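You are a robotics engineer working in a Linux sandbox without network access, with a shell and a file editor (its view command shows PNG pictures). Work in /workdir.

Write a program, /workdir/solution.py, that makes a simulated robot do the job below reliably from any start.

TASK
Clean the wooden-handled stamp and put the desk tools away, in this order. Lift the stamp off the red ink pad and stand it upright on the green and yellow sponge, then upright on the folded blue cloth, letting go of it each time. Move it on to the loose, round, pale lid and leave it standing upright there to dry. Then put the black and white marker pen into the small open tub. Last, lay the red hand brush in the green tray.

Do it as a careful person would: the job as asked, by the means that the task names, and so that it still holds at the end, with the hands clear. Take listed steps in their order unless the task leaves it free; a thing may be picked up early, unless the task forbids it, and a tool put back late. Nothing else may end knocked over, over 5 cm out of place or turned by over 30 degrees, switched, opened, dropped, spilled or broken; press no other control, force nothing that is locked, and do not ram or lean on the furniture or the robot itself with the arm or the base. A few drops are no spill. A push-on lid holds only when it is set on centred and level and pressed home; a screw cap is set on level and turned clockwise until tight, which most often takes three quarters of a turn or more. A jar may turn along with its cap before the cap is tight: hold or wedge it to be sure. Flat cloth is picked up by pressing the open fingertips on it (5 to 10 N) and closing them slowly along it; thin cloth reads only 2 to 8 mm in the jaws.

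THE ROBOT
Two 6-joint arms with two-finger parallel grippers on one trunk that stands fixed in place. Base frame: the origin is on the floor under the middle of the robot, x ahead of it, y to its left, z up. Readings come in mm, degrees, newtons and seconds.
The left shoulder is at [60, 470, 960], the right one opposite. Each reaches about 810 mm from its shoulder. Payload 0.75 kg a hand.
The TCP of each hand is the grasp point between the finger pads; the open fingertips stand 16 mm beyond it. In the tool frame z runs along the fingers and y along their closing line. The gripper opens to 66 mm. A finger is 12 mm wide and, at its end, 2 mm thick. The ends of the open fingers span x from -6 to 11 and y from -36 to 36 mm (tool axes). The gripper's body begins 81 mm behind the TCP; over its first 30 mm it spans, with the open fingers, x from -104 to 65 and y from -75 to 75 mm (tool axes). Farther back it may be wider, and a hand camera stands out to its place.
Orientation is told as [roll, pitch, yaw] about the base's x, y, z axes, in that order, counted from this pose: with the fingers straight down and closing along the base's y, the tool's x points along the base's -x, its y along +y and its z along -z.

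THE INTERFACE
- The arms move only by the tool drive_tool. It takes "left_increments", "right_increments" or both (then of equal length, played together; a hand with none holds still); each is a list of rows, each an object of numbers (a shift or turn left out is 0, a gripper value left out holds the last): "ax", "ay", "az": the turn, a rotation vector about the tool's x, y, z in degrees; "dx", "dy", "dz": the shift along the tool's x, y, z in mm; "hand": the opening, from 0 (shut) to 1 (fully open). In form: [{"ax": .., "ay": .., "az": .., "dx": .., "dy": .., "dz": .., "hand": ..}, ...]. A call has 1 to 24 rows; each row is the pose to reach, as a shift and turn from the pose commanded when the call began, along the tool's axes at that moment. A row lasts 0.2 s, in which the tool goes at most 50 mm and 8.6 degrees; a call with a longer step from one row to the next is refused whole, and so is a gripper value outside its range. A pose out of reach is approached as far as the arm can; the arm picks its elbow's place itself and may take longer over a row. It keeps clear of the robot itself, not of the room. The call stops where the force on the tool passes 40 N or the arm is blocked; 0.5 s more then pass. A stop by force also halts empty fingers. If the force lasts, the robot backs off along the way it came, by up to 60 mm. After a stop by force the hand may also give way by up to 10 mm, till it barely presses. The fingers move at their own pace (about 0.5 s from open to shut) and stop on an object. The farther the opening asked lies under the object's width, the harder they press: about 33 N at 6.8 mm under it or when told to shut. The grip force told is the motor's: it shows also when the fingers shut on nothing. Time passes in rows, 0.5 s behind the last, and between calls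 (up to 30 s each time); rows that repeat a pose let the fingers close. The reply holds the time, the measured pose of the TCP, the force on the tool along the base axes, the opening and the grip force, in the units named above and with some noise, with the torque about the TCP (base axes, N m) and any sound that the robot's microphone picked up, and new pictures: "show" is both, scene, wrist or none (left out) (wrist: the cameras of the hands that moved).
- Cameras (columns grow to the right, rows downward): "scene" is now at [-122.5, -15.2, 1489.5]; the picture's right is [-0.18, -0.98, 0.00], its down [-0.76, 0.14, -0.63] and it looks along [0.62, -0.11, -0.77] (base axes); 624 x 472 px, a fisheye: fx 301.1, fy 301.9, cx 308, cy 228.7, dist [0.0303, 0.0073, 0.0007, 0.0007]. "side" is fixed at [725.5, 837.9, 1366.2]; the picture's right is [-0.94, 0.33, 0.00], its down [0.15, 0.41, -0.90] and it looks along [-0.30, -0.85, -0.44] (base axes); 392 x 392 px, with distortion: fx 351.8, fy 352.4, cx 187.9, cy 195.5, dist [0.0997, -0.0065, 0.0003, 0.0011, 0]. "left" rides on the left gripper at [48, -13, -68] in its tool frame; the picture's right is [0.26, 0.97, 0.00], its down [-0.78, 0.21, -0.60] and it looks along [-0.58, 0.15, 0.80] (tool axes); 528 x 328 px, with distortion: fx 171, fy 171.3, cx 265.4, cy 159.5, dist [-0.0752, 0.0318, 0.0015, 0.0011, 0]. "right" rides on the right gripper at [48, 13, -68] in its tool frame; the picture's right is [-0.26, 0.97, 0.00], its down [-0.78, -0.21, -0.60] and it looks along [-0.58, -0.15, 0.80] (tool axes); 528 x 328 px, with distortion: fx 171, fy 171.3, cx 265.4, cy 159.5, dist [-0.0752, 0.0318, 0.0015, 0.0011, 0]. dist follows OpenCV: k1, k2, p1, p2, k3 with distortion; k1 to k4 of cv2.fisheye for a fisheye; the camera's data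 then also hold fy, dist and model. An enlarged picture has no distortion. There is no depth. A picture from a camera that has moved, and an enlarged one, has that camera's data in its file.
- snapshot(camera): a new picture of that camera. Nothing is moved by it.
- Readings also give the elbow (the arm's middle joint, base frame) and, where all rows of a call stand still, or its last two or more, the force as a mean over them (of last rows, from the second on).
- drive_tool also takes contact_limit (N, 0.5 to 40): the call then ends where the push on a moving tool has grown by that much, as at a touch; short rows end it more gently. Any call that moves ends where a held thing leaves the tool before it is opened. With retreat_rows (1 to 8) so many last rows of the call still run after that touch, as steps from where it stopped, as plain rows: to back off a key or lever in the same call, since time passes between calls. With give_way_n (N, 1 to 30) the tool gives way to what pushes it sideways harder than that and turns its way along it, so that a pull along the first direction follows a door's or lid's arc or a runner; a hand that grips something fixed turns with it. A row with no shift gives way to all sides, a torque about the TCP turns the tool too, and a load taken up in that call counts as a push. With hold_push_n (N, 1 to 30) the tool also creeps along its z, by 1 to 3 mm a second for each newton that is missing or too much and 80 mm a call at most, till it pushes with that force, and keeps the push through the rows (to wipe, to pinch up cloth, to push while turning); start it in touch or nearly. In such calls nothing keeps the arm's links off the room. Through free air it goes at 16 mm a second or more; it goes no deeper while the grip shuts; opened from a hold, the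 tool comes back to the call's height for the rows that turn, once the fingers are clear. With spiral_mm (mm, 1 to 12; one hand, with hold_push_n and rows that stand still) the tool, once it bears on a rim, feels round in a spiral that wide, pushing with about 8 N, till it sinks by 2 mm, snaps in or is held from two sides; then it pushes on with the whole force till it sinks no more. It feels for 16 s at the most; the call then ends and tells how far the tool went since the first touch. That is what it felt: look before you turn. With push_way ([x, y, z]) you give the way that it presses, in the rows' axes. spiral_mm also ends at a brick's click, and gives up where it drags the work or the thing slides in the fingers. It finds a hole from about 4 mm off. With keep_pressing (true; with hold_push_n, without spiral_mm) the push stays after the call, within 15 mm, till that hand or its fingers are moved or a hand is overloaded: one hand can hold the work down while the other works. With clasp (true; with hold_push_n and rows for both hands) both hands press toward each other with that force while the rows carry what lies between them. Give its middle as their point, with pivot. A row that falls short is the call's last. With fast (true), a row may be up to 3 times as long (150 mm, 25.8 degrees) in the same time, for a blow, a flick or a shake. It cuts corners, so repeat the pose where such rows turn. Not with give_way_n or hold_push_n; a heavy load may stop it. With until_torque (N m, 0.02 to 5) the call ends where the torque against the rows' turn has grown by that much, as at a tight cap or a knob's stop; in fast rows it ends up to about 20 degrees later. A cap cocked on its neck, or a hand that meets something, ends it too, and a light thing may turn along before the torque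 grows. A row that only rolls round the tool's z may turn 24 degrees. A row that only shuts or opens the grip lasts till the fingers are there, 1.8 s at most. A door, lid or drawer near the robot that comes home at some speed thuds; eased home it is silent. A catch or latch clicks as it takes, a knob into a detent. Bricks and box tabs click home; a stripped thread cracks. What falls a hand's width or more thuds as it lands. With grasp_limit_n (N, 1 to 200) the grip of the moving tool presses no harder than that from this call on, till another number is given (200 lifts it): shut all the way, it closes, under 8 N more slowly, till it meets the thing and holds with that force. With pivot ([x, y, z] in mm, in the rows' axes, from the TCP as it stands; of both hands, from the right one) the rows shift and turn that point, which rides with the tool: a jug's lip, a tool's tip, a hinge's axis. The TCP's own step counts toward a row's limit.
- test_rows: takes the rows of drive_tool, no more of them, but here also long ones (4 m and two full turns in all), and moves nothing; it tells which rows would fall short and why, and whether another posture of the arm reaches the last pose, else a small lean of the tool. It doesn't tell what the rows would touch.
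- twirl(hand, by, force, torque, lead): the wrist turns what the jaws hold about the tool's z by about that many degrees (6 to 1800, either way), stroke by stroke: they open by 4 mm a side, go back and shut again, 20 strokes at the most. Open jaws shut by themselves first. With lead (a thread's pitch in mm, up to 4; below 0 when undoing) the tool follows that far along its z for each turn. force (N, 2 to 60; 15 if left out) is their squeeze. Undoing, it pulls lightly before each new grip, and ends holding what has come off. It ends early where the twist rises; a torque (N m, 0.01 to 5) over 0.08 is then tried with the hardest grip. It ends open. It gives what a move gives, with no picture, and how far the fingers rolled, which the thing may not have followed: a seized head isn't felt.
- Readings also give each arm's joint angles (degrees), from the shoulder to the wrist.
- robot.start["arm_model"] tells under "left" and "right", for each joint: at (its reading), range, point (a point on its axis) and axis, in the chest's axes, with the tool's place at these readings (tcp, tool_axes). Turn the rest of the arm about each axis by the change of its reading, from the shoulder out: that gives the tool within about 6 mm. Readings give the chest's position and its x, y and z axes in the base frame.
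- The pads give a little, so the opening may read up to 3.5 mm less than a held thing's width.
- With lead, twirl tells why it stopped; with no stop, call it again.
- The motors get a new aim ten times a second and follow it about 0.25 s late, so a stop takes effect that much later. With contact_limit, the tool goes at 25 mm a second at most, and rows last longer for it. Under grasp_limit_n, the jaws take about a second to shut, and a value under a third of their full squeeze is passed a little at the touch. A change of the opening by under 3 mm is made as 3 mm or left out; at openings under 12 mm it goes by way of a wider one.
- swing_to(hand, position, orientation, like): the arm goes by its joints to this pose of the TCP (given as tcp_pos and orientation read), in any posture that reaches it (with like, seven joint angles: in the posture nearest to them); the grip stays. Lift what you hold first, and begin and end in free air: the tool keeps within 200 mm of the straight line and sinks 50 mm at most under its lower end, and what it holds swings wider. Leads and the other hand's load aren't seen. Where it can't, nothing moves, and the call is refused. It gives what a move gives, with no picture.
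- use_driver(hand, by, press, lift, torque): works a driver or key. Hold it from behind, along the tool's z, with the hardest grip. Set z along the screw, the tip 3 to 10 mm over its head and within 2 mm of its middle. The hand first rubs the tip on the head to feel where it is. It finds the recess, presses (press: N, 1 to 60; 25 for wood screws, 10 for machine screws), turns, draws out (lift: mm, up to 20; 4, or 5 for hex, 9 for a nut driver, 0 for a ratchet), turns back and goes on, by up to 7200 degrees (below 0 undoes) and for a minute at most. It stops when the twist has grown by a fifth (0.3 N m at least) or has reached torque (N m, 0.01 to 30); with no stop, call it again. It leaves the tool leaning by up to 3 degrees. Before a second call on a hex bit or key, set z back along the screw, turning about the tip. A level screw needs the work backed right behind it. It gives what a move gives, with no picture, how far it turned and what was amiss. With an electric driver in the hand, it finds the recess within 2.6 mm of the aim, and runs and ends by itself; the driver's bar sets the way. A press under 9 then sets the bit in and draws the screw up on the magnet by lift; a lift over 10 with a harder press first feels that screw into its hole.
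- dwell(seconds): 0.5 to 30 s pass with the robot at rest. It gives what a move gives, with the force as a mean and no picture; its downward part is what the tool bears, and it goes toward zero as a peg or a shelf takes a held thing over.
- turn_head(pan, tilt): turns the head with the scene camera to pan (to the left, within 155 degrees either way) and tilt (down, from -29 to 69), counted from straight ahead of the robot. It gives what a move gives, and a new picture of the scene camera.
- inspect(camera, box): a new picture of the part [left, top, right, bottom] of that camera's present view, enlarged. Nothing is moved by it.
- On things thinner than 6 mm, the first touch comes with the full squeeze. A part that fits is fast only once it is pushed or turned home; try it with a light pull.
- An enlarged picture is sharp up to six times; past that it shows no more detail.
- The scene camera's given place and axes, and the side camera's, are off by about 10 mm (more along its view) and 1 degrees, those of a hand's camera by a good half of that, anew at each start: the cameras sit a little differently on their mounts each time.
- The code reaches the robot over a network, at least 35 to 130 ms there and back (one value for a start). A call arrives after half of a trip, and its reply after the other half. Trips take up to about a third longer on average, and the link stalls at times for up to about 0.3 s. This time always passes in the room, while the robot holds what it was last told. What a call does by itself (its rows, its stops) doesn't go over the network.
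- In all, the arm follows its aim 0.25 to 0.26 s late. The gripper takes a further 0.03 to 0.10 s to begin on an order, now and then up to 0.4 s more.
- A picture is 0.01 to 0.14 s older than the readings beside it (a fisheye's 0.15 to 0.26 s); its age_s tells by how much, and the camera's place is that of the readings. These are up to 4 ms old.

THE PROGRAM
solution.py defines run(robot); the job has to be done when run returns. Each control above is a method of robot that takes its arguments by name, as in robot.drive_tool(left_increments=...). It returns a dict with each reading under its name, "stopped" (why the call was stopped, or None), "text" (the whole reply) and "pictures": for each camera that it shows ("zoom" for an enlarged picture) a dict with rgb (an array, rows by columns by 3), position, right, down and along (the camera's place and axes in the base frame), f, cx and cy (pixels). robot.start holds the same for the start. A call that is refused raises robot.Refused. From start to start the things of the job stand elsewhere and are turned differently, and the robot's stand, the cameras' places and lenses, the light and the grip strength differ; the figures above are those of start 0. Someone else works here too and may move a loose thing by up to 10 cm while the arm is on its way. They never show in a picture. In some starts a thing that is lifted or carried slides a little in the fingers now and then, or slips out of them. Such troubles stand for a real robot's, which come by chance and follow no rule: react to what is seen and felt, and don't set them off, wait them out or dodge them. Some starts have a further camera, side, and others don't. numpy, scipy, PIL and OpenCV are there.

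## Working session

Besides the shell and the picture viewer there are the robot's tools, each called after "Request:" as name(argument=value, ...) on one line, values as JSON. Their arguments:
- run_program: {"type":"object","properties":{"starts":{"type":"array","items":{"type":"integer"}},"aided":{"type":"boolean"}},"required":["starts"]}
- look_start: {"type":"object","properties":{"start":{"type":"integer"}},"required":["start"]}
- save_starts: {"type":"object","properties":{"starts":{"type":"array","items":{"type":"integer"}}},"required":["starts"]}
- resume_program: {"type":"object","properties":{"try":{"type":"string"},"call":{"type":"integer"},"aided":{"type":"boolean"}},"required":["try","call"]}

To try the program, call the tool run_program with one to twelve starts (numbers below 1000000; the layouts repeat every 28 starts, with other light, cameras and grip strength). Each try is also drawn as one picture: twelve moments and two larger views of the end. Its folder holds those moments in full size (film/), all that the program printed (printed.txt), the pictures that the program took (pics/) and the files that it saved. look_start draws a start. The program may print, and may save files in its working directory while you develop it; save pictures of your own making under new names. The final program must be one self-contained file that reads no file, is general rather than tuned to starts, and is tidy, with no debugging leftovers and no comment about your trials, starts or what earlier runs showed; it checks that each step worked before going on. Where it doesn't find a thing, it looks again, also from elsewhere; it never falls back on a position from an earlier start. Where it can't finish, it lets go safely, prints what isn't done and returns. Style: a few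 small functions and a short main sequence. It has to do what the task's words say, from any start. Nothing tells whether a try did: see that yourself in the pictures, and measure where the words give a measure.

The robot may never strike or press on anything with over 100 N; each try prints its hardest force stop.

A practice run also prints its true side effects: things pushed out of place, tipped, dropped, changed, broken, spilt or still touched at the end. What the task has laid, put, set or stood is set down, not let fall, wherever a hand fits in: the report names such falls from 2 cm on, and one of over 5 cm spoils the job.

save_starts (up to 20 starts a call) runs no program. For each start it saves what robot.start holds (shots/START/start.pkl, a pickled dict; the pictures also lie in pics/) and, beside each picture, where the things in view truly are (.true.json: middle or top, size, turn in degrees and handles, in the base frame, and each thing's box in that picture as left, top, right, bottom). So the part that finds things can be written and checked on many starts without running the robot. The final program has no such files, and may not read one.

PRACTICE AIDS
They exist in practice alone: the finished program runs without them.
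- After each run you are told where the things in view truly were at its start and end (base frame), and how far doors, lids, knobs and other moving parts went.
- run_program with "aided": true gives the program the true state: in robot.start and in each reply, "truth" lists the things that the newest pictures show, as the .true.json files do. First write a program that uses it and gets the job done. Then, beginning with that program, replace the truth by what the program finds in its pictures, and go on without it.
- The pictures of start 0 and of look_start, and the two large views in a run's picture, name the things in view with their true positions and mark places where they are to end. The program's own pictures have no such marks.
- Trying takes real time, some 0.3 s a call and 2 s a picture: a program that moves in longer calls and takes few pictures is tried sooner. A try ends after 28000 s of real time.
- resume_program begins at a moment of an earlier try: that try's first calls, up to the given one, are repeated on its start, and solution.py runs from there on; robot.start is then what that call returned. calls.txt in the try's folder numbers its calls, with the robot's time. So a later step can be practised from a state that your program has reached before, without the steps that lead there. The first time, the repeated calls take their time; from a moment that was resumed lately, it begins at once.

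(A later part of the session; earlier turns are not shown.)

```bash
cd /workdir; cat dev/main.py
```

```text
"""Clean the stamp on the sponge and the cloth, stand it on the lid, and put the pen and the brush away.

Things are found by fitting their outlines to colour masks. The scene camera surveys the desk, lines
a held thing up with its place and checks the outcome; the hand cameras guide the grasps.
Lengths are in mm, angles in degrees, places in the base frame.
"""
from collections import namedtuple
from itertools import dropwhile, product

import cv2
import numpy as np
from scipy.spatial.transform import Rotation

DESK = 860.0
UP = np.array([0.0, 0.0, 1.0])
FINGERS_DOWN = np.diag([-1.0, 1.0, -1.0])
Pose = namedtuple("Pose", "p R")


class Mishap(Exception):
    """A step did not work out, but may be tried again."""


# ---------------------------------------------------------------- geometry

def turn(x=0.0, y=0.0, z=0.0):
    return Rotation.from_rotvec([x, y, z], degrees=True).as_matrix()


def bearing(v):
    return np.degrees(np.arctan2(v[1], v[0]))


def slant(v):
    """The angle between a direction and straight up."""
    return np.degrees(np.arctan2(np.hypot(v[0], v[1]), v[2]))


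def wrap(angle):
    return (angle + 180) % 360 - 180


def facing(heading, tilt=0.0):
    """Tool axes with the fingers swung from straight down toward a heading."""
    return turn(z=heading) @ turn(y=-tilt) @ FINGERS_DOWN


def heading_of(tool):
    return bearing(tool.R[:, 1]) - 90


def placed(points, pose):
    return np.asarray(points) @ pose.R.T + pose.p


def relative(pose, frame):
    return Pose((pose.p - frame.p) @ frame.R, frame.R.T @ pose.R)


def shifted(pose, by):
    return Pose(pose.p + by, pose.R)


def at_height(pose, height):
    return Pose(np.r_[pose.p[:2], height], pose.R)


def apart(a, b):
    """The level distance between two poses."""
    return np.hypot(*(a.p - b.p)[:2])


def is_upright(pose):
    return abs(pose.R[2, 2]) > 0.8


# ---------------------------------------------------------------- shapes

def lathe(*profile):
    """Points of a round upright part, from (height, radius) pairs."""
    a = np.radians(np.arange(7.5, 360, 15))
    return np.vstack([np.c_[r * np.cos(a), r * np.sin(a), np.full(len(a), z)] for z, r in profile])


def rod(*profile):
    """Points of a round part that lies along x, from (x, radius) pairs."""
    return lathe(*profile)[:, ::-1] + [0, 0, 9]


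def slab(length, width, low, high, corner=1.0):
    """Points of a box with rounded upright edges."""
    ring = lathe((low, corner), (high, corner))
    return ring + np.sign(ring) * [length / 2 - corner, width / 2 - corner, 0]


def bar(*sections):
    """Points of a part along x with blunt corners, from (x, half width, low, high) sections."""
    return np.array([(x, side * w * k, z) for x, w, low, high in sections for side in (-1, 1)
                     for k, z in ((0.7, low), (1, low + 3), (1, high - 3), (0.7, high))])


# A shape is a list of coloured convex parts over its origin; a part without colour only hides edges.
# hidden_by names the colours that may cover it, band is the step of the search, yaws are the turns to try.
Shape = namedtuple("Shape", "parts hidden_by band yaws")
SHAPES = {
    "core": Shape([("wood", lathe((0, 15.5), (62, 15.5))), (None, lathe((56, 17), (64, 17)))], ["dark"], 4, [0]),
    "stamp": Shape([("wood", slab(60, 28, 4, 18, 2)), (None, slab(54, 27, -2, 12)), ("wood", lathe((18, 7.5), (37, 6.6))),
                    ("wood", lathe((37, 6.6), (56, 15), (62, 15.6), (71, 14), (78, 7.5)))], ["dark"], 4, range(0, 360, 15)),
    "pen": Shape([("pale", rod((-59, 7.3), (19, 7.3)) + 1.5 * UP), ("sooty", rod((19, 9), (66, 9))), ("sooty", rod((-66, 8), (-59, 8)))],
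                 ["red"], 5, range(0, 360, 8)),
    "brush": Shape([("red", bar((-130, 13, 50, 58), (-60, 18, 50, 65), (22, 16, 50, 68))),
                    ("red", bar((0, 11, 57, 72), (130, 12, 62, 78), (142, 6, 64, 77)))], ["dark"], 8, range(0, 360, 6)),
    "sponge": Shape([("moss", slab(90, 60, 29, 32, 9))], ["dark", "wood"], 10, range(0, 180, 12)),
    "cloth": Shape([("blue", slab(146, 146, 4, 20, 10))], ["dark", "wood"], 15, range(0, 90, 10)),
    "tub": Shape([("pale", lathe((2, 36), (67, 41)))], ["dark", "red"], 7, [0]),
    "lid": Shape([("pale", lathe((6, 45), (9, 45)))], ["dark", "wood"], 6, [0]),
    "tray": Shape([("green", slab(331, 171, 0, 40))], ["dark", "red", "wood"], 18, range(0, 180, 6)),
}
LOOKALIKES = {"lid": "tub", "stamp": "core"}  # the tub's mouth, and the brown core of a roll of labels
UPRIGHT = Pose(np.zeros(3), np.eye(3))
FALLEN = {"stamp": [Pose(20 * UP, turn(x=95))], "brush": [Pose(18 * UP, turn(x=90)), Pose(18 * UP, turn(x=-90))]}
# A fallen stamp shows its label and its sole, so only its handle counts.
LYING = {**SHAPES, "stamp": Shape([*SHAPES["stamp"].parts[:1:-1], (None, slab(62, 32, 0, 21))], ["dark"], 4, range(0, 360, 15))}
# In the hand's shade the pen's barrel has the colour of the desk.
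HELD = {**SHAPES, "pen": Shape([(None, SHAPES["pen"].parts[0][1]), *SHAPES["pen"].parts[1:]], [], 4, [0])}
# What shows of the pen when it leans on the tub's rim, over the tub's origin.
LEANING = Pose(np.array([24.0, 0.0, 52.0]), turn(y=-47) @ turn(z=180))
PEN_IN_TUB = Shape([*((colour, placed(points, LEANING)) for colour, points in HELD["pen"].parts), (None, lathe((0, 41), (67, 43)))],
                   [], 4, range(0, 360, 6))
FINGERTIP = np.array([(x * width, y, z) for z, width, ys in ((16, 4.5, (33.5, 34.7)), (-4, 8.9, (34.3, 45))) for x in (-1, 1) for y in ys])
FINGERTIPS = Shape([("dark", FINGERTIP), ("dark", FINGERTIP * [1, -1, 1])], [], 2.5, [0])


def middle_of(shape):
    return np.vstack([points for _, points in shape.parts]).mean(0)


# ---------------------------------------------------------------- seeing

OTHER, HIDDEN, OWN = range(3)
VOTES = np.array([[-1, -0.7, -1], [0, 0, 0], [1, 0.3, -0.3]])  # by what lies inside and outside an outline


def colours(rgb):
    """Masks of the things' colours, judged against the colour of the desk top."""
    log = np.log(cv2.GaussianBlur(rgb.astype(np.float32), (0, 0), 0.9) + 4)
    tone = np.dstack([log[..., 0] - log[..., 1], log[..., 2] - log[..., 1], log[..., 1]])
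    tint = np.maximum(abs(tone[..., 0] - 0.05) / 0.17, abs(tone[..., 1] + 0.15) / 0.25)
    grey = tone[tint <= max(1, tint.min())]
    desk = np.median(grey[grey[:, 2] > np.percentile(grey[:, 2], 92) - 0.45], axis=0)
    r, b, light = np.moveaxis(tone - desk, 2, 0)
    dark = (light < -1.0) & (abs(r) < 0.3) & (b > -0.4) | (light + np.maximum(r, b) < -1.8) & (r > 0)
    masks = {"wood": (r > 0.1) & (r < 0.62) & (b < -0.22) & (b > -0.35 - 2.6 * r) & ~dark,
             "red": (r > 0.45) & (b > -0.45) | (r > 0.8),
             "moss": (r < -0.22) & (b < 0.1) & (b > 1.2 * r - 0.1) & ~dark,
             "green": (r < -0.18) & (b < 1.2 * r - 0.1),
             "blue": (r < -0.22) & (b > 0.22),
             "pale": (b - r > 0.055) & (b < 0.28) & (b > -0.08) & (r < 0.01) & ~dark,
             "sooty": cv2.morphologyEx(np.uint8((light < -0.75) & (abs(r) < 0.3) & (b > -0.25)), cv2.MORPH_CLOSE, np.ones((5, 5))),
             "dark": dark}
    return {name: cv2.morphologyEx(mask.astype(np.uint8), cv2.MORPH_OPEN, np.ones((3, 3))) for name, mask in masks.items()}


class View:
    """An undistorted picture with its camera and its colour masks."""

    def __init__(self, picture):
        self.eye, self.f, along = picture["position"], picture["f"], picture["along"]
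        self.K = np.array([self.f * picture["right"] + picture["cx"] * along, self.f * picture["down"] + picture["cy"] * along, along])
        self.masks = colours(picture["rgb"])
        self.rgb, self.id = picture["rgb"], picture.get("id")  #DBG

    def project(self, points):
        h = (points - self.eye) @ self.K.T
        return h[..., :2] / np.maximum(h[..., 2:], 5)

    def scale(self, points):
        """Pixels per mm at these points."""
        return self.f / np.maximum((points - self.eye) @ self.K[2], 40)

    def spots(self, colour, height):
        """Where the pixels of a colour lie if they are at this height."""
        pixels = 4 * np.argwhere(self.masks[colour][::4, ::4])[:, ::-1]
        rays = np.c_[pixels, np.ones(len(pixels))] @ np.linalg.inv(self.K).T
        return self.eye + rays * (height - self.eye[2]) / np.minimum(rays[:, 2:], -0.02)

    def blank(self, shape, pose):
        """Take a known thing out of its colour's mask."""
        colour, points = shape.parts[0]
        cv2.fillConvexPoly(self.masks[colour], cv2.convexHull(self.project(placed(points, pose)).astype(np.int32)), 0)

    def share(self, shape, pose):
        """How much of a shape's outline lies within the picture."""
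        pixels = self.project(self.outline(shape, pose, 100)[0])
        return ((pixels > 0) & (pixels < self.masks["dark"].shape[::-1])).all(1).mean()

    def evidence(self, shape):
        """For each part of a shape, whether a pixel has its colour, may hide it, or is something else."""
        cover = sum((self.masks[colour] for colour in shape.hidden_by), 0 * self.masks["dark"])
        hidden = cv2.dilate(cover, np.ones((7, 7))) > 0
        layers = np.array([np.where(self.masks.get(colour, 0), OWN, hidden) for colour, _ in shape.parts], np.uint8)
        layers[:, [0, -1]] = layers[:, :, [0, -1]] = HIDDEN
        return layers

    def outline(self, shape, pose, count):
        """Points along a shape's silhouette, their normals in the picture, and the parts they belong to."""
        rims, samples = [], []
        for _, points in shape.parts:
            world = placed(points, pose)
            rim = world[cv2.convexHull(self.project(world).astype(np.float32), returnPoints=False)[:, 0]]
            edges = self.project(np.roll(rim, -1, axis=0)) - self.project(rim)
            lengths = np.linalg.norm(edges, axis=1) + 1e-9
            rims.append((rim, lengths, edges[:, ::-1] * [1, -1] / lengths[:, None]))
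        spacing = sum(lengths.sum() for _, lengths, _ in rims) / count
        for part, (rim, lengths, normals) in enumerate(rims):
            if shape.parts[part][0]:
                at = np.interp(np.arange(0, lengths.sum(), spacing), np.r_[0, lengths.cumsum()], range(len(rim) + 1))
                i = at.astype(int) % len(rim)
                samples.append(np.c_[rim[i] + (at % 1)[:, None] * (np.roll(rim, -1, axis=0) - rim)[i], normals[i], 0 * i + part])
        samples = np.vstack(samples)
        for rim, _, normals in rims:
            outside = self.project(samples[:, :3]) @ normals.T - (self.project(rim) * normals).sum(1)
            samples = samples[outside.max(1) > -0.1]
        return samples[:, :3], samples[:, 3:5], samples[:, 5].astype(int)


def read(layers, parts, pixels):
    columns, rows = np.moveaxis(np.rint(pixels).astype(int), -1, 0)
    return layers[parts, np.clip(rows, 0, layers.shape[1] - 1), np.clip(columns, 0, layers.shape[2] - 1)]


def votes(view, layers, outline, band, shifts):
    """How well an outline, shifted in each of these ways, parts a thing's colour from the rest (1 at best)."""
    points, normals, parts = outline
    pixels, across = view.project(points + shifts[:, None]), normals * band * view.scale(points)[:, None]
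    return VOTES[read(layers, parts, pixels - across), read(layers, parts, pixels + across)].sum(1) / (len(points) + 5)


def refine(view, layers, shape, pose, leeway):
    """Pull a shape's outline on to the colour edges near it; returns the score and the pose."""
    middle, x, leeway = middle_of(shape), np.zeros(6), np.array(leeway, float)

    def moved(by):
        rotation = turn(*by[3:] * leeway[3:]) @ pose.R
        return Pose(pose.p + by[:3] * leeway[:3] + (pose.R - rotation) @ middle, rotation)

    for reach in np.geomspace(2 * shape.band, 2.5, 10):
        points, normals, parts = view.outline(shape, moved(x), 300)
        own, scale, steps = (points - moved(x).p) @ moved(x).R, view.scale(points), np.linspace(-reach, reach, 41)
        lines = read(layers, parts, view.project(points) + steps[:, None, None] * scale[:, None] * normals)
        edges = np.where((lines[:-1] == OWN) & (lines[1:] == OTHER), steps[:-1, None] + reach / 40, 1e3)
        gaps = edges[abs(edges).argmin(0), range(len(points))]
        nudged = np.array([view.project(placed(own, moved(x + 0.01 * unit))) for unit in np.eye(6)])
        slopes = ((nudged - view.project(points)) * normals).sum(2) / scale / 0.01
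        weights = 2 * np.maximum(1 - (gaps / reach) ** 2, 0) ** 2 / reach ** 2
        x += np.linalg.solve(slopes * weights @ slopes.T + np.eye(6), slopes @ (weights * gaps) - x)
    return votes(view, layers, view.outline(shape, moved(x), 300), shape.band / 2 + 0.5, np.zeros((1, 3)))[0], moved(x)


def best(findings):
    return max(findings, key=lambda finding: finding[0], default=(0.0, None))


def fit(view, shape, guesses, reach, leeway):
    """The score and pose of a shape's best fit within reach (level, upright) of any of the guesses.

    leeway tells how far it may then still be off, along and about the base axes."""
    steps = [np.arange(-(span // shape.band), span // shape.band + 1) * shape.band for span in (reach[0], *reach)]
    layers, shifts, rough = view.evidence(shape), np.array(list(product(*steps))), []
    for guess in guesses:
        scores = votes(view, layers, view.outline(shape, guess, 100), shape.band, shifts)
        rough.append((scores.max(), shifted(guess, shifts[scores.argmax()])))
    rough.sort(key=lambda finding: -finding[0])
    return best(refine(view, layers, shape, pose, leeway) for _, pose in rough[:5])


def leeway_of(pose, level, upright, lean):
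    return (level, level, upright, lean, lean, 10) if is_upright(pose) else (level, level, upright, 12, 12, 10)


def search(view, name, point, radius, upright=0.1, lean=0.01):
    """Fit a thing wherever its colour shows around a point of the level that it rests on, however it lies."""
    findings = []
    for posture in [UPRIGHT, *FALLEN.get(name, [])]:
        shape = SHAPES[name] if posture is UPRIGHT else LYING[name]
        middle = placed(middle_of(shape), posture)
        spots = view.spots(shape.parts[0][0], point[2] + middle[2]) - point
        cells, counts = np.unique(np.round(spots[np.hypot(*spots.T[:2]) < radius] / 80) * [80, 80, 0], axis=0, return_counts=True)
        guesses = [Pose(point + cell + posture.p - turn(z=yaw) @ middle * [1, 1, 0], turn(z=yaw) @ posture.R)
                   for cell in cells[counts > 5] for yaw in shape.yaws]
        score, pose = fit(view, shape, guesses, (44, 0), leeway_of(posture, 20, upright, lean))
        findings.append((score - 0.1 * (posture is not UPRIGHT), pose))
        if findings[0][0] > 0.5:
            break
    return best(findings)


# ---------------------------------------------------------------- moving

class Arm:
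    """One arm. It moves on arcs about its shoulder and makes up for its friction by moving again."""

    REACH = 580  # from the shoulder to the wrist, which lies 200 behind the TCP

    def __init__(self, robot, side, sign, resting_azimuth):
< truncated lines 307-524 >
...Pose(spot - axes @ foot, axes)


def tilt_for(axis):
    """The tilt of the fingers that makes an axis of the held thing point up."""
    return np.degrees(np.arctan2(-axis[0], -axis[2]))


def levelling_tilt(held):
    """The tilt of the fingers that levels a long thing."""
    return tilt_for(-np.sign(held.R[0, 0]) * held.R[:, 0]) - 90


def stamp_setting(arm, held, place, heading):
    """On the middle of its place, or a little nearer if that is at the end of the arm's reach."""
    outward = turn(z=arm.azimuth(place.p))[:, 0]
    spot = place.p - outward * np.clip((place.p - arm.shoulder) @ outward - 720, 0, 30)
    return tool_over(spot, held.p, arm.pointing(spot, tilt_for(held.R[:, 2])))


def pen_setting(arm, held, tub, heading):
    """Leaning in the tub."""
    heading, tip = arm.azimuth(tub.p) - 25 * arm.sign, placed([64 * np.sign(held.R[0, 0]), 0, 9], held)
    if np.linalg.norm(tip) < 84:
        raise Mishap("the pen is held too short for the hand to clear the tub")
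    return tool_over(tub.p + turn(z=heading) @ [-16, 0, 16], tip, facing(heading, levelling_tilt(held) + 62))


def brush_setting(arm, held, tray, heading):
    """Along the tray, turned as little as need be, and toward its near side if it is far away."""
    heading += wrap(2 * (bearing(tray.R[:, 0]) - heading)) / 2
    inward = tray.R[:, 1] * np.sign((arm.shoulder - tray.p) @ tray.R[:, 1])
    spot = tray.p + inward * np.clip(np.hypot(*(tray.p - arm.shoulder)[:2]) - 540, 0, 36)
    foot = placed([-6, 0, 0], held) if is_upright(held) else placed([0, 0, 35], held) + [0, 0, 18]
    return tool_over(spot, foot, facing(heading, levelling_tilt(held)))


# How each thing is handled: the ways to grasp and to set it, the distance from which the hand first looks at it, the
# jaws' opening as they come, the lift over its place before it goes down, how far it may seem turned in the hand, the
# swings between the fingers to look for, and how far its height in the hand may be off.
Handling = namedtuple("Handling", "grasps setting distance opening hover slack swings play")
HANDLING = {"stamp": Handling(stamp_grasps, stamp_setting, 135, 66, 45, 0.1, [0], 0.1),
            "pen": Handling(pen_grasps, pen_setting, 135, 38, 95, 5, [0, -10, 10], 16),
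            "brush": Handling(brush_grasps, brush_setting, 150, 66, 70, 2, [0], 0.1)}
CARRY = 1025  # the TCP's height with a thing in the hand


def floor_of(desk, target):
    return at_height(desk.places[target], DESK + FLOORS[target])


def crowding(desk, name, grasp):
    """How far the tall things come into the room that the hand needs for a grasp."""
    tall = [placed([(x, 0, 0) for x in range(-half, half + 1, 10)], desk.places[other])
            for other, half in (("brush", 140), ("stamp", 10), ("tub", 20), ("core", 0)) if other != name and other in desk.places]
    return max([0.0] + [110 - np.hypot(*(points - grasp.p).T[:2]).min() for points in tall])


def choose_grasp(desk, arms, name, thing, target):
    """The arm and the grasp that leave most reach and room at both ends of the way; another if that fails twice."""
    how = HANDLING[name]

    def cost(arm, grasp):
        setting = how.setting(arm, relative(thing, grasp), floor_of(desk, target), heading_of(grasp))
        ends = [(arm.stretch(end), abs(arm.to_polar(end)[5])) for end in (shifted(grasp, 20 * UP), shifted(setting, 30 * UP))]
        strain = sum(max(stretch - 545, 0) + max(stretch - 575, 0) + 3 * max(roll - 155, 0) + 0.03 * roll for stretch, roll in ends)
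        return strain + crowding(desk, name, grasp) + 30 * (1 + grasp.R[2, 2]) + 0.02 * arm.stretch(grasp)

    options = [(cost(arm, grasp) + 70 * (desk.tried.count((name, target, arm, index)) // 2), arm, index)
               for arm in arms for index, grasp in enumerate(how.grasps(arm, thing))]
    log("   options", [(round(c), a.side[0], i) for c, a, i in options])  #DBG
    return min(options, key=lambda option: option[0])[1:]


# ---------------------------------------------------------------- picking up

def lookout(name, thing, grasp):
    """The tool's pose from which the hand camera sees all of a thing."""
    axes = facing(heading_of(grasp), np.clip(tilt_for(grasp.R[2]), 0, 30))
    return Pose(placed(middle_of(SHAPES[name]), thing) - axes @ [-32, 0, HANDLING[name].distance], axes)


def sight(arm, name, expected, close):
    """A thing's pose by the hand camera, with the slant taken out that the arm's sag adds."""
    view, shape = arm.look(), SHAPES[name] if is_upright(expected) else LYING[name]
    guesses, reach = [Pose(expected.p, turn(z=yaw) @ expected.R) for yaw in (0, -8, 8)], 18 if close else 60
    depth = 2 if name == "brush" else reach / 3  # the brush is too long for the picture to tell its distance
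    score, pose = fit(view, shape, guesses, (reach, depth), leeway_of(expected, 15, depth, 3))
    score /= max(view.share(shape, pose), 0.2)
    log_fit("hand:" + name, view, shape, score, pose, np.round(pose.p - expected.p, 1))  #DBG
    allowance = 0.6 * close  # close up, the hand's shade spoils the colours
    if score < 0.55:
        score, pose = best([(score + allowance, pose), search(view, name, np.r_[expected.p[:2], DESK], 170, depth, 3)])
        log_fit("hand:search:" + name, view, shape, score, pose, pose and np.round(pose.p - expected.p, 1))  #DBG
    if score < 0.3 or close and apart(pose, expected) > 35:
        raise Mishap(f"the {name} is not where it was")
    level = turn(z=bearing(pose.R[:, 0])) if is_upright(pose) else pose.R
    pivot = relative(HANDLING[name].grasps(arm, pose)[0], pose).p
    return Pose(pose.p + (pose.R - level) @ pivot, level)


def approach(desk, arm, name, target):
    """Close in on a thing under the hand camera's eye; returns the thing's pose and the grasp."""
    grasps, thing = HANDLING[name].grasps, desk.places[name]
    for _ in range(3):
        choice = choose_grasp(desk, [arm], name, thing, target)[1]
        above, expected = lookout(name, thing, grasps(arm, thing)[choice]), thing
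        if apart(arm.pose, above) > 80 or abs(wrap(heading_of(arm.pose) - heading_of(above))) > 30:
            arm.rise(1070)
            arm.go(at_height(above, 1080))
        arm.go(above)
        thing = sight(arm, name, expected, close=False)
        if apart(thing, expected) < 60 and np.trace(thing.R @ expected.R.T) > 2.8:
            break
    else:
        raise Mishap(f"the {name} can't be made out")
    desk.tried.append((name, target, arm, choice))
    grasp = grasps(arm, thing)[choice]
    arm.go(shifted(grasp, -55 * grasp.R[:, 2]), 6)
    thing = sight(arm, name, thing, close=True)
    return thing, grasps(arm, thing)[choice]


def way_out(desk, pen, skew):
    """The sideways shift that takes the pen out from under the brush's handle."""
    if "brush" not in desk.places:
        return np.zeros(3)
    brush = shifted(desk.places["brush"], skew)
    points = placed([(x, 0, 0) for x in range(-67, 68, 10)], relative(pen, brush))
    side = np.sign(points[:, 1].mean())
    return side * brush.R[:, 1] * max([0.0] + [42 - side * y for x, y, _ in points if abs(x) < 165])


def check_hold(arm, name):
    if not 10 < arm.gap < 45:
        raise Mishap(f"the {name} is not in the hand")


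def pick(desk, arm, name, target):
    """Take a thing up; returns its pose in the hand, and how the arm's readings differ from the scene camera's."""
    thing, grasp = approach(desk, arm, name, target)
    arm.grip(HANDLING[name].opening)
    grasp = at_height(grasp, max(grasp.p[2], DESK + 16))
    arm.go(shifted(grasp, -30 * grasp.R[:, 2]), 3)
    if name == "pen":
        arm.touch_down()
        thing = at_height(thing, arm.pose.p[2] - 16)
        arm.move(shifted(arm.pose, 3 * UP))  # so that the fingertips don't scrape
    else:
        arm.go(shifted(grasp, -12 * grasp.R[:, 2]))
        arm.go(grasp, 6)
        thing = at_height(thing, np.clip(desk.places[name].p[2], thing.p[2] - 3, thing.p[2] + 12))
    arm.grip(0)
    log_truth(name, "grasped")  #DBG
    check_hold(arm, name)
    held, arm.taken_at = relative(thing, arm.pose), arm.pose
    skew = (thing.p - desk.places[name].p) * [1, 1, 0] * (apart(thing, desk.places[name]) < 60)
    aside = way_out(desk, thing, skew) if name == "pen" else np.zeros(3)
    if aside.any():
        arm.go(shifted(arm.pose, 22 * UP), 6)
        arm.go(shifted(arm.pose, aside))
    arm.rise(CARRY)
    log_truth(name, "lifted")  #DBG
    check_hold(arm, name)
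    return held, skew


# ---------------------------------------------------------------- putting down

def reconcile(view, seen, expected):
    """Slide a pose along the line of sight to where it best agrees with the arm, which knows heights best."""
    ray = seen.p - view.eye
    weighted = ray * [1, 1, 4]
    return shifted(seen, ray * (weighted @ (expected.p - seen.p)) / (weighted @ ray))


def line_up(desk, arm, name, target, held, skew):
    """Bring a held thing over its place, as the scene camera sees both; returns the tool's pose for setting it down."""
    how, heading = HANDLING[name], heading_of(arm.pose)
    for looks in range(6):
        setting = arm.within_reach(how.setting(arm, held, shifted(floor_of(desk, target), skew), heading), drop=60)
        hover = shifted(setting, how.hover * UP)
        if looks and apart(arm.pose, hover) < 6:
            break
        height = max(hover.p[2] + 20, CARRY * (apart(arm.pose, hover) > 40))
        arm.rise(height)
        arm.go(at_height(hover, height))
        arm.go(hover, 5)
        check_hold(arm, name)
        swung = [Pose(arm.pose.p, arm.pose.R @ turn(y=swing)) for swing in how.swings]
        guesses = [Pose(placed(held.p, tool) - offset, tool.R @ held.R) for tool in swung for offset in (skew, 0)]
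        view = desk.glance(target)
        score, seen = fit(view, HELD[name], guesses, (48, how.play), (20, 20, how.play, how.slack, how.slack, 5))
        by_arm = Pose(placed(held.p, arm.pose), arm.pose.R @ held.R)  #DBG
        log_fit("held:" + name, view, HELD[name], score, seen, np.round(seen.p + skew - by_arm.p, 1), np.round(Rotation.from_matrix(seen.R @ by_arm.R.T).as_rotvec(degrees=True)))  #DBG
        if score > 0.06:
            held = relative(shifted(reconcile(view, seen, guesses[0]), skew), arm.pose)
            log("   reconciled", np.round(placed(held.p, arm.pose) - by_arm.p, 1))  #DBG
    return setting


def put(desk, arm, name, target, held, skew):
    """Set a held thing down on its place; if it comes to bear at the wrong height or the place has moved, aim anew."""
    for _ in range(3):
        setting = line_up(desk, arm, name, target, held, skew)
        aimed_at = desk.places[target]
        log_truth(name, "hover")  #DBG
        arm.go(shifted(setting, 22 * UP), step=10)
        if name == "pen":  # it would turn in the fingers before the touch is felt
            arm.go(setting, 4, step=5)
        else:
            arm.touch_down()
        check_hold(arm, name)
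        log_truth(name, "down"); log("   dz %.1f" % (arm.pose.p[2] - setting.p[2]))  #DBG
        desk.glance(target)
        if abs(arm.pose.p[2] - setting.p[2]) < 15 and apart(desk.places[target], aimed_at) < 20:
            break
    let_go(arm)
    desk.heights[name], desk.places[name] = DESK + FLOORS[target], floor_of(desk, target)


def let_go(arm):
    arm.grip(min(66, arm.gap + 32))
    arm.taken_at = None
    arm.move(shifted(arm.pose, -55 * arm.pose.R[:, 2] + 35 * UP))
    arm.grip(66)
    arm.rise(1070)


def retreat(arm):
    """After a mishap: put back what is still in the hand, and get out of the way."""
    if arm.taken_at and arm.gap > 5:
        arm.rise(CARRY)
        arm.move(at_height(arm.taken_at, CARRY))
        arm.touch_down()
    if arm.gap < 60:
        let_go(arm)
    arm.park()


# ---------------------------------------------------------------- the job

def stamp_stands_on(desk, target):
    place, stamp = desk.find(target), desk.find("stamp")
    room = {"sponge": (28, 18), "cloth": (55, 55), "lid": (18, 18)}[target]
    log("   offset", np.round(relative(stamp, place).p[:2], 1))  #DBG
    return is_upright(stamp) and all(abs(relative(stamp, place).p[:2]) < room)


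def pen_leans_in(desk, target):
    """A black end sticks out of the tub or shows in its mouth, and no pen lies beside it."""
    desk.park_arms()  # they are black, too
    tub = desk.find(target)
    view, guesses = desk.look(tub.p + 40 * UP, 230), [Pose(tub.p, turn(z=yaw)) for yaw in PEN_IN_TUB.yaws]
    score = fit(view, PEN_IN_TUB, guesses, (8, 0), (5, 5, 3, 3, 3, 5))[0]
    log("   pen in tub %.2f" % score)  #DBG
    in_mouth = np.hypot(*(view.spots("sooty", DESK + 67) - tub.p).T[:2]) < 34
    return (score > 0.3 or in_mouth.sum() > 4) and search(view, "pen", tub.p, 200)[0] < 0.55


def brush_lies_in(desk, target):
    """By its two ends, or by the red in the tray's mouth where the wall hides too much of it."""
    tray = desk.find(target)
    view = desk.look(tray.p, 230)
    if desk.spot("brush", [(view, tray.p, 200)]):
        ends = placed([(-130, 0, 55), (142, 0, 70)], relative(desk.places["brush"], tray))
        log("   ends", np.round(ends[:, :2]).tolist())  #DBG
        return (abs(ends[:, :2]) < [175, 92]).all()
    red = (view.spots("red", DESK + 40) - tray.p) @ tray.R
    along = red[(abs(red[:, :2]) < [175, 92]).all(1), 0]
    return len(along) > 0 and np.ptp(along) > 230


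def is_in_place(desk, name, target):
    try:
        return {"stamp": stamp_stands_on, "pen": pen_leans_in, "brush": brush_lies_in}[name](desk, target)
    except (Mishap, desk.robot.Refused):
        return False


def transfer(desk, name, target):
    """Move a thing to its place, again if need be, until it is seen to be there."""
    for _ in range(6):
        try:
            desk.find(target)
            arm = choose_grasp(desk, desk.arms, name, desk.find(name), target)[0]
            log("==", name, target, arm.side)  #DBG
            desk.arms[arm is desk.arms[0]].park()
            put(desk, arm, name, target, *pick(desk, arm, name, target))
            log_truth(name, "left"); log_truth(target, "left")  #DBG
        except (Mishap, desk.robot.Refused) as mishap:
            print(f"{name} to {target}: {mishap}")
            desk.forget(name)
            for arm in desk.arms:
                retreat(arm)
        if is_in_place(desk, name, target):
            print(f"The {name} is {'on' if name == 'stamp' else 'in'} the {target}.")
            return True
    return False


STEPS = [("stamp", "sponge"), ("stamp", "cloth"), ("stamp", "lid"), ("pen", "tub"), ("brush", "tray")]


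def run(robot):
    desk = Desk(robot)
    desk.survey()
    todo = list(dropwhile(lambda step: transfer(desk, *step), STEPS))
    if not todo:
        todo = [step for step in STEPS[2:] if not (is_in_place(desk, *step) or transfer(desk, *step))]  # these must still hold
    desk.park_arms()
    print("Not done: " + ", ".join(f"{name} to {target}" for name, target in todo) if todo else "Done.")
```

```bash
cd /workdir; cat dev/build.sh dev/d.sh dev/sum.sh; dev/d.sh 038_start222 53 95
```

```text
#!/bin/bash
cd /workdir/dev
if [ "$1" = final ]; then grep -v '#DBG' main.py > ../solution.py; else cat main.py dbg.py > ../solution.py; fi
python3 -c "import ast;ast.parse(open('/workdir/solution.py').read())" && wc -l ../solution.py
#!/bin/bash
# d.sh RUN [from to] : compact debug log
grep -n "" /workdir/runs/$1/dbg.txt | grep -v ' tips ' | sed -E 's/  +/ /g; s/\[ /[/g; s/\.0([],)])/\1/g; s/ gap [0-9.]+ J/ J/' | cut -c1-150 | awk -F: -v a=${2:-1} -v b=${3:-9999} '$1>=a && $1<=b'
#!/bin/bash
# sum.sh RUN : order of steps, the stamp's true rests, mishaps
for r in /workdir/runs/$1_*; do echo "${r##*start}:" $(grep -h '^==\|truth left\|PRINT\|STOP\|Error' $r/dbg.txt | grep -v 'PRINT The\|left sponge\|left cloth\|left lid\|left tub\|left tray' | sed -E 's/truth left [a-z]+//; s/\.0([],)])/\1/g; s/== [a-z]+ //; s/ left/ L/; s/ right/ R/; s/[(),]//g' | cut -c1-70 | tr '\n' ';'); done
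53: truth down pen ([429, -97, 970], 67, 41)
54: dz 1.2
55: fit#36 tub 0.45 ([260, 38, 860], -3) ([458, -133, 905], 72, 25)
56: m#37 rise<line_up r t=65 [413 -114 1072] e [2.3 -0.4 -21.8] [-2 2 0] F [0 1 -8] J [34 0 109 68 32 -80]
57: m#38 rise<line_up r t=66 [413 -115 1093] e [0.1 -0.4 -0.3] [0 0 0] F [0 1 -10] J [34 -1 106 63 34 -73]
58: m#39 go<line_up r t=68 [252 59 1106] e [-0.2 -2.8 12.8] [1 -2 0] F [-8 -14 -5] J [60 10 90 55 35 -68]
59: m#40 go<line_up r t=69 [249 63 1080] e [-2.4 1.1 7. ] [1 0 0] F [2 1 6] J [60 11 92 61 34 -74]
60: m#41 go<line_up r t=70 [250 63 1073] e [-1.7 0.8 -0.6] [0 0 0] F [2 1 6] J [60 12 93 62 34 -75]
61: fit#42 tub 0.09 ([260, 38, 860], -5) ([476, -129, 894], 70, 0)
62: fit#42 held:pen 0.55 ([273, 92, 1057], 101) [15.6 31.6 30.6] [-21. -5. 2.] ([254, 79, 1079], 96, 37)
63: reconciled [34.2 37. 10.3]
64: m#43 go<line_up r t=72 [215 17 1055] e [1.8 3.1 -15.5] [-2 1 0] F [6 15 -1] J [60 5 119 122 40 -134]
65: m#44 go<line_up r t=73 [212 13 1055] e [-0.7 -1. 4.7] [1 0 0] F [4 10 1] J [60 5 121 126 43 -139]
66: fit#45 tub 0.08 ([295, 40, 860], -2) ([476, -129, 894], 70, 0)
67: fit#45 held:pen 0.77 ([264, 58, 1049], 127) [11.3 -0.1 16.8] [9. -7. 1.] ([224, 26, 1078], 96, 61)
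68: reconciled [21.8 2.1 4.9]
69: m#46 go<line_up r t=74 [184 12 1061] e [1.1 -1.6 -9.5] [-1 0 0] F [2 -1 -9] J [65 0 119 111 30 -122]
70: m#47 go<line_up r t=75 [184 14 1066] e [0.7 0.5 16.1] [1 -1 0] F [1 4 6] J [65 0 120 115 31 -127]
71: m#48 go<line_up r t=76 [183 12 1052] e [-0.2 -1.4 1.6] [1 0 0] F [-2 0 4] J [65 1 121 117 32 -129]
72: fit#49 tub 0.14 ([294, 42, 860], -1) ([476, -129, 894], 70, 0)
73: fit#49 held:pen 0.79 ([213, 58, 1058], 125) [-32.8 1.1 30.1] [3. -3. -2.] ([191, 29, 1069], 97, 50)
74: reconciled [-8.4 6.9 -1.3]
75: m#50 rise<line_up r t=78 [181 12 1055] e [-1.8 0.1 -18.5] [-2 1 0] F [1 0 -10] J [65 0 120 110 30 -121]
76: m#51 rise<line_up r t=78 [181 12 1074] e [-0.2 0.1 0.3] [0 0 0] F [2 0 -8] J [65 -1 118 104 29 -114]
77: m#52 go<line_up r t=80 [188 8 1073] e [-1.5 0.7 0.2] [0 0 0] F [1 1 -8] J [64 -2 118 101 29 -112]
78: m#53 go<line_up r t=80 [190 8 1073] e [0.3 0.1 19.6] [2 -1 0] F [-1 2 6] J [64 -2 118 106 30 -118]
79: m#54 go<line_up r t=81 [190 8 1054] e [0.4 0.1 0.4] [0 0 0] F [0 2 6] J [64 0 120 107 30 -120]
80: fit#55 tub 0.19 ([294, 41, 860], -3) ([476, -129, 894], 70, 0)
81: fit#55 held:pen 0.82 ([217, 55, 1059], 127) [-27.3 -2.6 32.4] [3. -2. -2.] ([197, 25, 1069], 97, 47)
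82: reconciled [-1.6 3.2 -0.2]
83: truth hover pen ([197, 25, 1069], 97, 47)
84: m#56 go<put r t=84 [191 5 982] e [0.7 0.4 0.4] [0 0 0] F [1 3 6] J [64 8 124 122 34 -138]
85: m#57 go<put r t=86 [190 5 960] e [0.2 -0.1 -0.1] [0 0 0] F [1 3 7] J [64 11 126 127 37 -144]
86: truth down pen ([201, 24, 977], 96, 45)
87: dz -0.1
88: fit#58 tub -0.02 ([261, 38, 860], 4) ([476, -129, 894], 70, 0)
89: grip 47.5 gap 47.7
90: m#60 let_go<put r t=88 [194 -46 1001] e [0.6 1.1 -12. ] [-1 1 0] F [5 12 -4] J [58 -2 132 111 36 -129]
91: grip 66 gap 65.7
92: m#62 rise<let_go r t=91 [192 -50 1066] e [-2. -3.7 -3.7] [-1 0 0] F [2 0 -8] J [58 -10 125 89 34 -102]
93: truth left pen ([92, 126, 841], -136, 54)
94: truth left tub ([476, -129, 894], 70, 0)
95: m#64 park<park_arms r t=100 [13 -723 1145] e [-2.3 -2.2 -15.3] [2 -1 0] F [3 10 -12] J [-101 -15 90 1 108 -1]
```

```bash
cd /workdir; sed -n 300,530p dev/main.py
```

```text
class Arm:
    """One arm. It moves on arcs about its shoulder and makes up for its friction by moving again."""

    REACH = 580  # from the shoulder to the wrist, which lies 200 behind the TCP

    def __init__(self, robot, side, sign, resting_azimuth):
        self.robot, self.side, self.sign, self.reading = robot, side, sign, robot.start
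        self.shoulder = np.array([60.0, 470.0 * sign, 960.0])
        self.rest = self.from_polar([resting_azimuth, 255, 200, 0, 0, 0])
        self.mount = (0.22, np.zeros(3))  # score and size of the hand camera's shift on its mount
        self.taken_at = None  # the tool's pose where it took up what it holds

    @property
    def pose(self):
        angles = self.reading[self.side + "_orientation"]
        return Pose(np.array(self.reading[self.side + "_tcp_pos"]), Rotation.from_euler("xyz", angles, degrees=True).as_matrix() @ FINGERS_DOWN)

    @property
    def gap(self):
        return self.reading[self.side + "_finger_gap"]

    def azimuth(self, point):
        return bearing(point - self.shoulder)

    def stretch(self, pose):
        return np.linalg.norm(pose.p - 200 * pose.R[:, 2] - self.shoulder)

    def pointing(self, point, tilt):
        """Tool axes that face away from the shoulder; askew at tilts where the wrist could come straight and lock."""
        return facing(self.azimuth(point) - 18 * self.sign * (tilt > 45), tilt)

    def to_polar(self, pose):
        """Azimuth, radius and height from the shoulder, then the tool's lean and roll as the arm sees them."""
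        offset, axes = pose.p - self.shoulder, turn(z=-self.azimuth(pose.p)) @ pose.R @ FINGERS_DOWN
        lean = Rotation.align_vectors([axes[:, 2]], [UP])[0]
        return np.r_[bearing(offset), np.hypot(*offset[:2]), offset[2], lean.as_rotvec(degrees=True)[:2], bearing(lean.inv().apply(axes[:, 0]))]

    def from_polar(self, q):
        return Pose(self.shoulder + turn(z=q[0]) @ [q[1], 0, q[2]], turn(z=q[0]) @ turn(q[3], q[4]) @ turn(z=q[5]) @ FINGERS_DOWN)

    def within_reach(self, pose, drop=0):
        """The pose, leant outward about a point so far below the TCP if the arm is too short for it."""
        axis = np.cross(turn(z=self.azimuth(pose.p))[:, 0], UP)
        leans = [turn(*angle * axis) for angle in range(40)]
        leant = [Pose(pose.p + drop * (lean[:, 2] - UP), lean @ pose.R) for lean in leans]
        return next((option for option in leant if self.stretch(option) < self.REACH), leant[-1])

    def drive(self, rows, **options):
        self.reading = self.robot.drive_tool(**{self.side + "_increments": rows}, **options)
        return self.reading["stopped"]

    def move(self, goal, step=30, **options):
        """Go to a pose; returns why the arm stopped early, if it did."""
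        origin = self.pose
        start, end = self.to_polar(origin), self.to_polar(self.within_reach(goal))
        probe = [self.from_polar(q) for q in np.linspace(start, end, 11)]
        hops = [relative(b, a) for a, b in zip(probe, probe[1:])]
        count = 10 * max(max(np.linalg.norm(hop.p) / step, np.degrees(Rotation.from_matrix(hop.R).magnitude()) / 6) for hop in hops)
        path = [self.from_polar(q) for q in [*np.linspace(start, end, int(count) + 2)[1:], end]]
        while path:
            hops = [relative(pose, origin) for pose in path[:24]]
            rows = [[*hop.p, *Rotation.from_matrix(hop.R).as_rotvec(degrees=True)] for hop in hops]
            stopped = self.drive([dict(zip(("dx", "dy", "dz", "ax", "ay", "az"), map(float, row))) for row in rows], **options)
            if stopped:
                log("   STOP", stopped[:110])  #DBG
                log_move(self, goal)  #DBG
                return stopped
            origin, path = path[:24][-1], path[24:]
        log_move(self, goal)  #DBG

    def go(self, goal, tolerance=40, step=30):
        """Move through free air until the tool is near enough to a pose."""
        for _ in range(4):
            stopped = self.move(goal, step)
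            if stopped:
                raise Mishap(stopped)
            if np.linalg.norm(self.pose.p - goal.p) < tolerance:
                break
        if np.linalg.norm(self.pose.p - goal.p) > 40:
            raise Mishap("the arm did not get to its goal")

    def rise(self, height):
        """Lift the tool, drawing it in where the elbow would come too straight."""
        for _ in range(3):
            if self.pose.p[2] < height - 15:
                goal = at_height(self.pose, height)
                excess = max(self.stretch(goal) - max(self.stretch(self.pose), 550), 0)
                self.move(shifted(goal, turn(z=self.azimuth(goal.p)) @ [-excess, 0, 0]))

    def park(self):
        if np.linalg.norm(self.pose.p - self.rest.p) > 60:
            self.rise(1070)
            self.move(self.rest, step=45)

    def touch_down(self):
        """Creep straight down till something bears the tool."""
        for _ in range(6):
            before = self.pose.p[2]
            self.drive([{}] * 12, hold_push_n=4, push_way=(-self.pose.R[2]).tolist())
            log_move(self, self.pose)  #DBG
            if before - self.pose.p[2] < 3:
                break

    def grip(self, opening):
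        self.drive([{"hand": opening / 66}] * 2)
        log("   grip", opening, "gap", self.gap)  #DBG

    def look(self):
        """A view from the hand camera, whose true place is worked out from the open fingertips."""
        view = View(self.robot.inspect(camera=self.side, box=[100, 0, 428, 328])["pictures"]["zoom"])
        score, tips = fit(view, FINGERTIPS, [self.pose], (16, 18), (10, 10, 18, 1, 1, 1))
        log_fit("tips", view, FINGERTIPS, score, tips, np.round(-relative(tips, self.pose).p, 1))  #DBG
        self.mount = best([self.mount, (score, -relative(tips, self.pose).p)])
        view.eye = view.eye + self.pose.R @ self.mount[1]
        return view


# ---------------------------------------------------------------- the desk and its things

class Desk:
    """Keeps track of where the things are."""

    TILES = [np.array([470.0, y, DESK]) for y in (230, -150, -530)]

    def __init__(self, robot):
        self.robot, self.places, self.heights, self.tried = robot, {}, {"stamp": DESK + 14}, []
        self.arms = [Arm(robot, "left", 1, 15), Arm(robot, "right", -1, -100)]
        for arm in self.arms:
            arm.look()
        self.camera = robot.turn_head(pan=-15, tilt=50)["pictures"]["scene"]

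    def look(self, point, radius):
        """An enlarged view from the fisheye scene camera."""
        camera, offset = self.camera, point - self.camera["position"]
        across = np.array([offset @ camera["right"], offset @ camera["down"]])
        angle = np.arctan2(np.hypot(*across), offset @ camera["along"])
        middle = [camera["cx"], camera["cy"]] + camera["f"] * angle * across / (np.hypot(*across) + 1e-9)
        half = camera["f"] * np.arctan(radius / np.linalg.norm(offset))
        box = np.clip([middle - half, middle + half], 0, camera["rgb"].shape[1::-1])
        return View(self.robot.inspect(camera="scene", box=box.astype(int).ravel().tolist())["pictures"]["zoom"])

    def park_arms(self):
        for arm in self.arms:
            arm.park()

    def clear_views(self):
        """Views of the whole desk with the arms out of the way."""
        self.park_arms()
        return [(self.look(tile, 330), tile, 380) for tile in self.TILES]

    def ever_wider_views(self, name):
        """Where the thing was, then the whole desk, then from above with each hand."""
        if name in self.places:
            yield [(self.look(self.places[name].p, 230), self.places[name].p, 200)]
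        yield self.clear_views()
        for tile in self.TILES:
            arm = self.arms[int(tile[1] < 0)]
            arm.go(Pose(tile + [-130, 0, 260], facing(0)))
            views = [(arm.look(), tile, 380)]
            arm.park()
            yield views

    def spot(self, name, views, sure=0.42):
        """Note a thing's place if these views show it; a poorer match will do where it was before."""
        lookalike = LOOKALIKES.get(name)
        if lookalike in self.places:
            for view, _, _ in views:
                view.blank(SHAPES[lookalike], self.places[lookalike])
        height = self.heights.get(name, DESK)
        score, pose = best(search(view, name, np.r_[point[:2], height], radius) for view, point, radius in views)
        log_fit(name, min(views, key=lambda v: np.linalg.norm(v[1] - pose.p) if pose else 0)[0], SHAPES[name], score, pose)  #DBG
        found = score > sure or score > 0.25 and name in self.places and apart(pose, self.places[name]) < 20
        if found:
            self.places[name] = pose
        return found

    def glance(self, name):
        """A view of a thing that the hand may partly hide; its place is brought up to date if it shows."""
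        view = self.look(self.places[name].p + 50 * UP, 230)
        self.spot(name, [(view, self.places[name].p, 200)], sure=0.3)
        return view

    def survey(self):
        views = self.clear_views()
        for name in SHAPES:
            self.spot(name, views, sure=0.7 if name == "core" else 0.42)

    def forget(self, name):
        self.places.pop(name, None)
        self.heights[name] = min(self.heights.get(name, DESK), DESK + 14)

    def find(self, name):
        if not any(self.spot(name, views) for views in self.ever_wider_views(name)):
            raise Mishap(f"the {name} is nowhere to be seen")
        return self.places[name]


# ---------------------------------------------------------------- grasps and settings

FLOORS = {"sponge": 32, "cloth": 20, "lid": 9, "tub": 4, "tray": 4}  # over the desk


def stamp_grasps(arm, stamp):
    """By the knob; a fallen stamp so that the hand can stand it up."""
    knob, axis = placed([0, 0, 61], stamp), stamp.R[:, 2]
    if is_upright(stamp):
        return [Pose(knob, arm.pointing(knob, tilt)) for tilt in (30, 40, 50, 60)]
    return [Pose(knob, facing(bearing(axis), max(68 - slant(axis), -28)))]


def pen_grasps(arm, pen):
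    """Near either end, with the long part toward the tool's x."""
    return [Pose(placed([43 * end, 0, 16], pen), facing(bearing(end * pen.R[:, 0]))) for end in (-1, 1)]


def brush_grasps(arm, brush):
    """Where it balances; a fallen brush by the root of its handle."""
    point, tilts = ([-20, 0, 66], (0, 22)) if is_upright(brush) else ([40, 0, 66], (0, 0))
    return [Pose(placed(point, brush), facing(bearing(end * brush.R[:, 0]), tilt)) for end in (-1, 1) for tilt in tilts]


def tool_over(spot, foot, axes):
    """The tool's pose that puts a point of the held thing on a spot."""
    return Pose(spot - axes @ foot, axes)


def tilt_for(axis):
    """The tilt of the fingers that makes an axis of the held thing point up."""
    return np.degrees(np.arctan2(-axis[0], -axis[2]))
```

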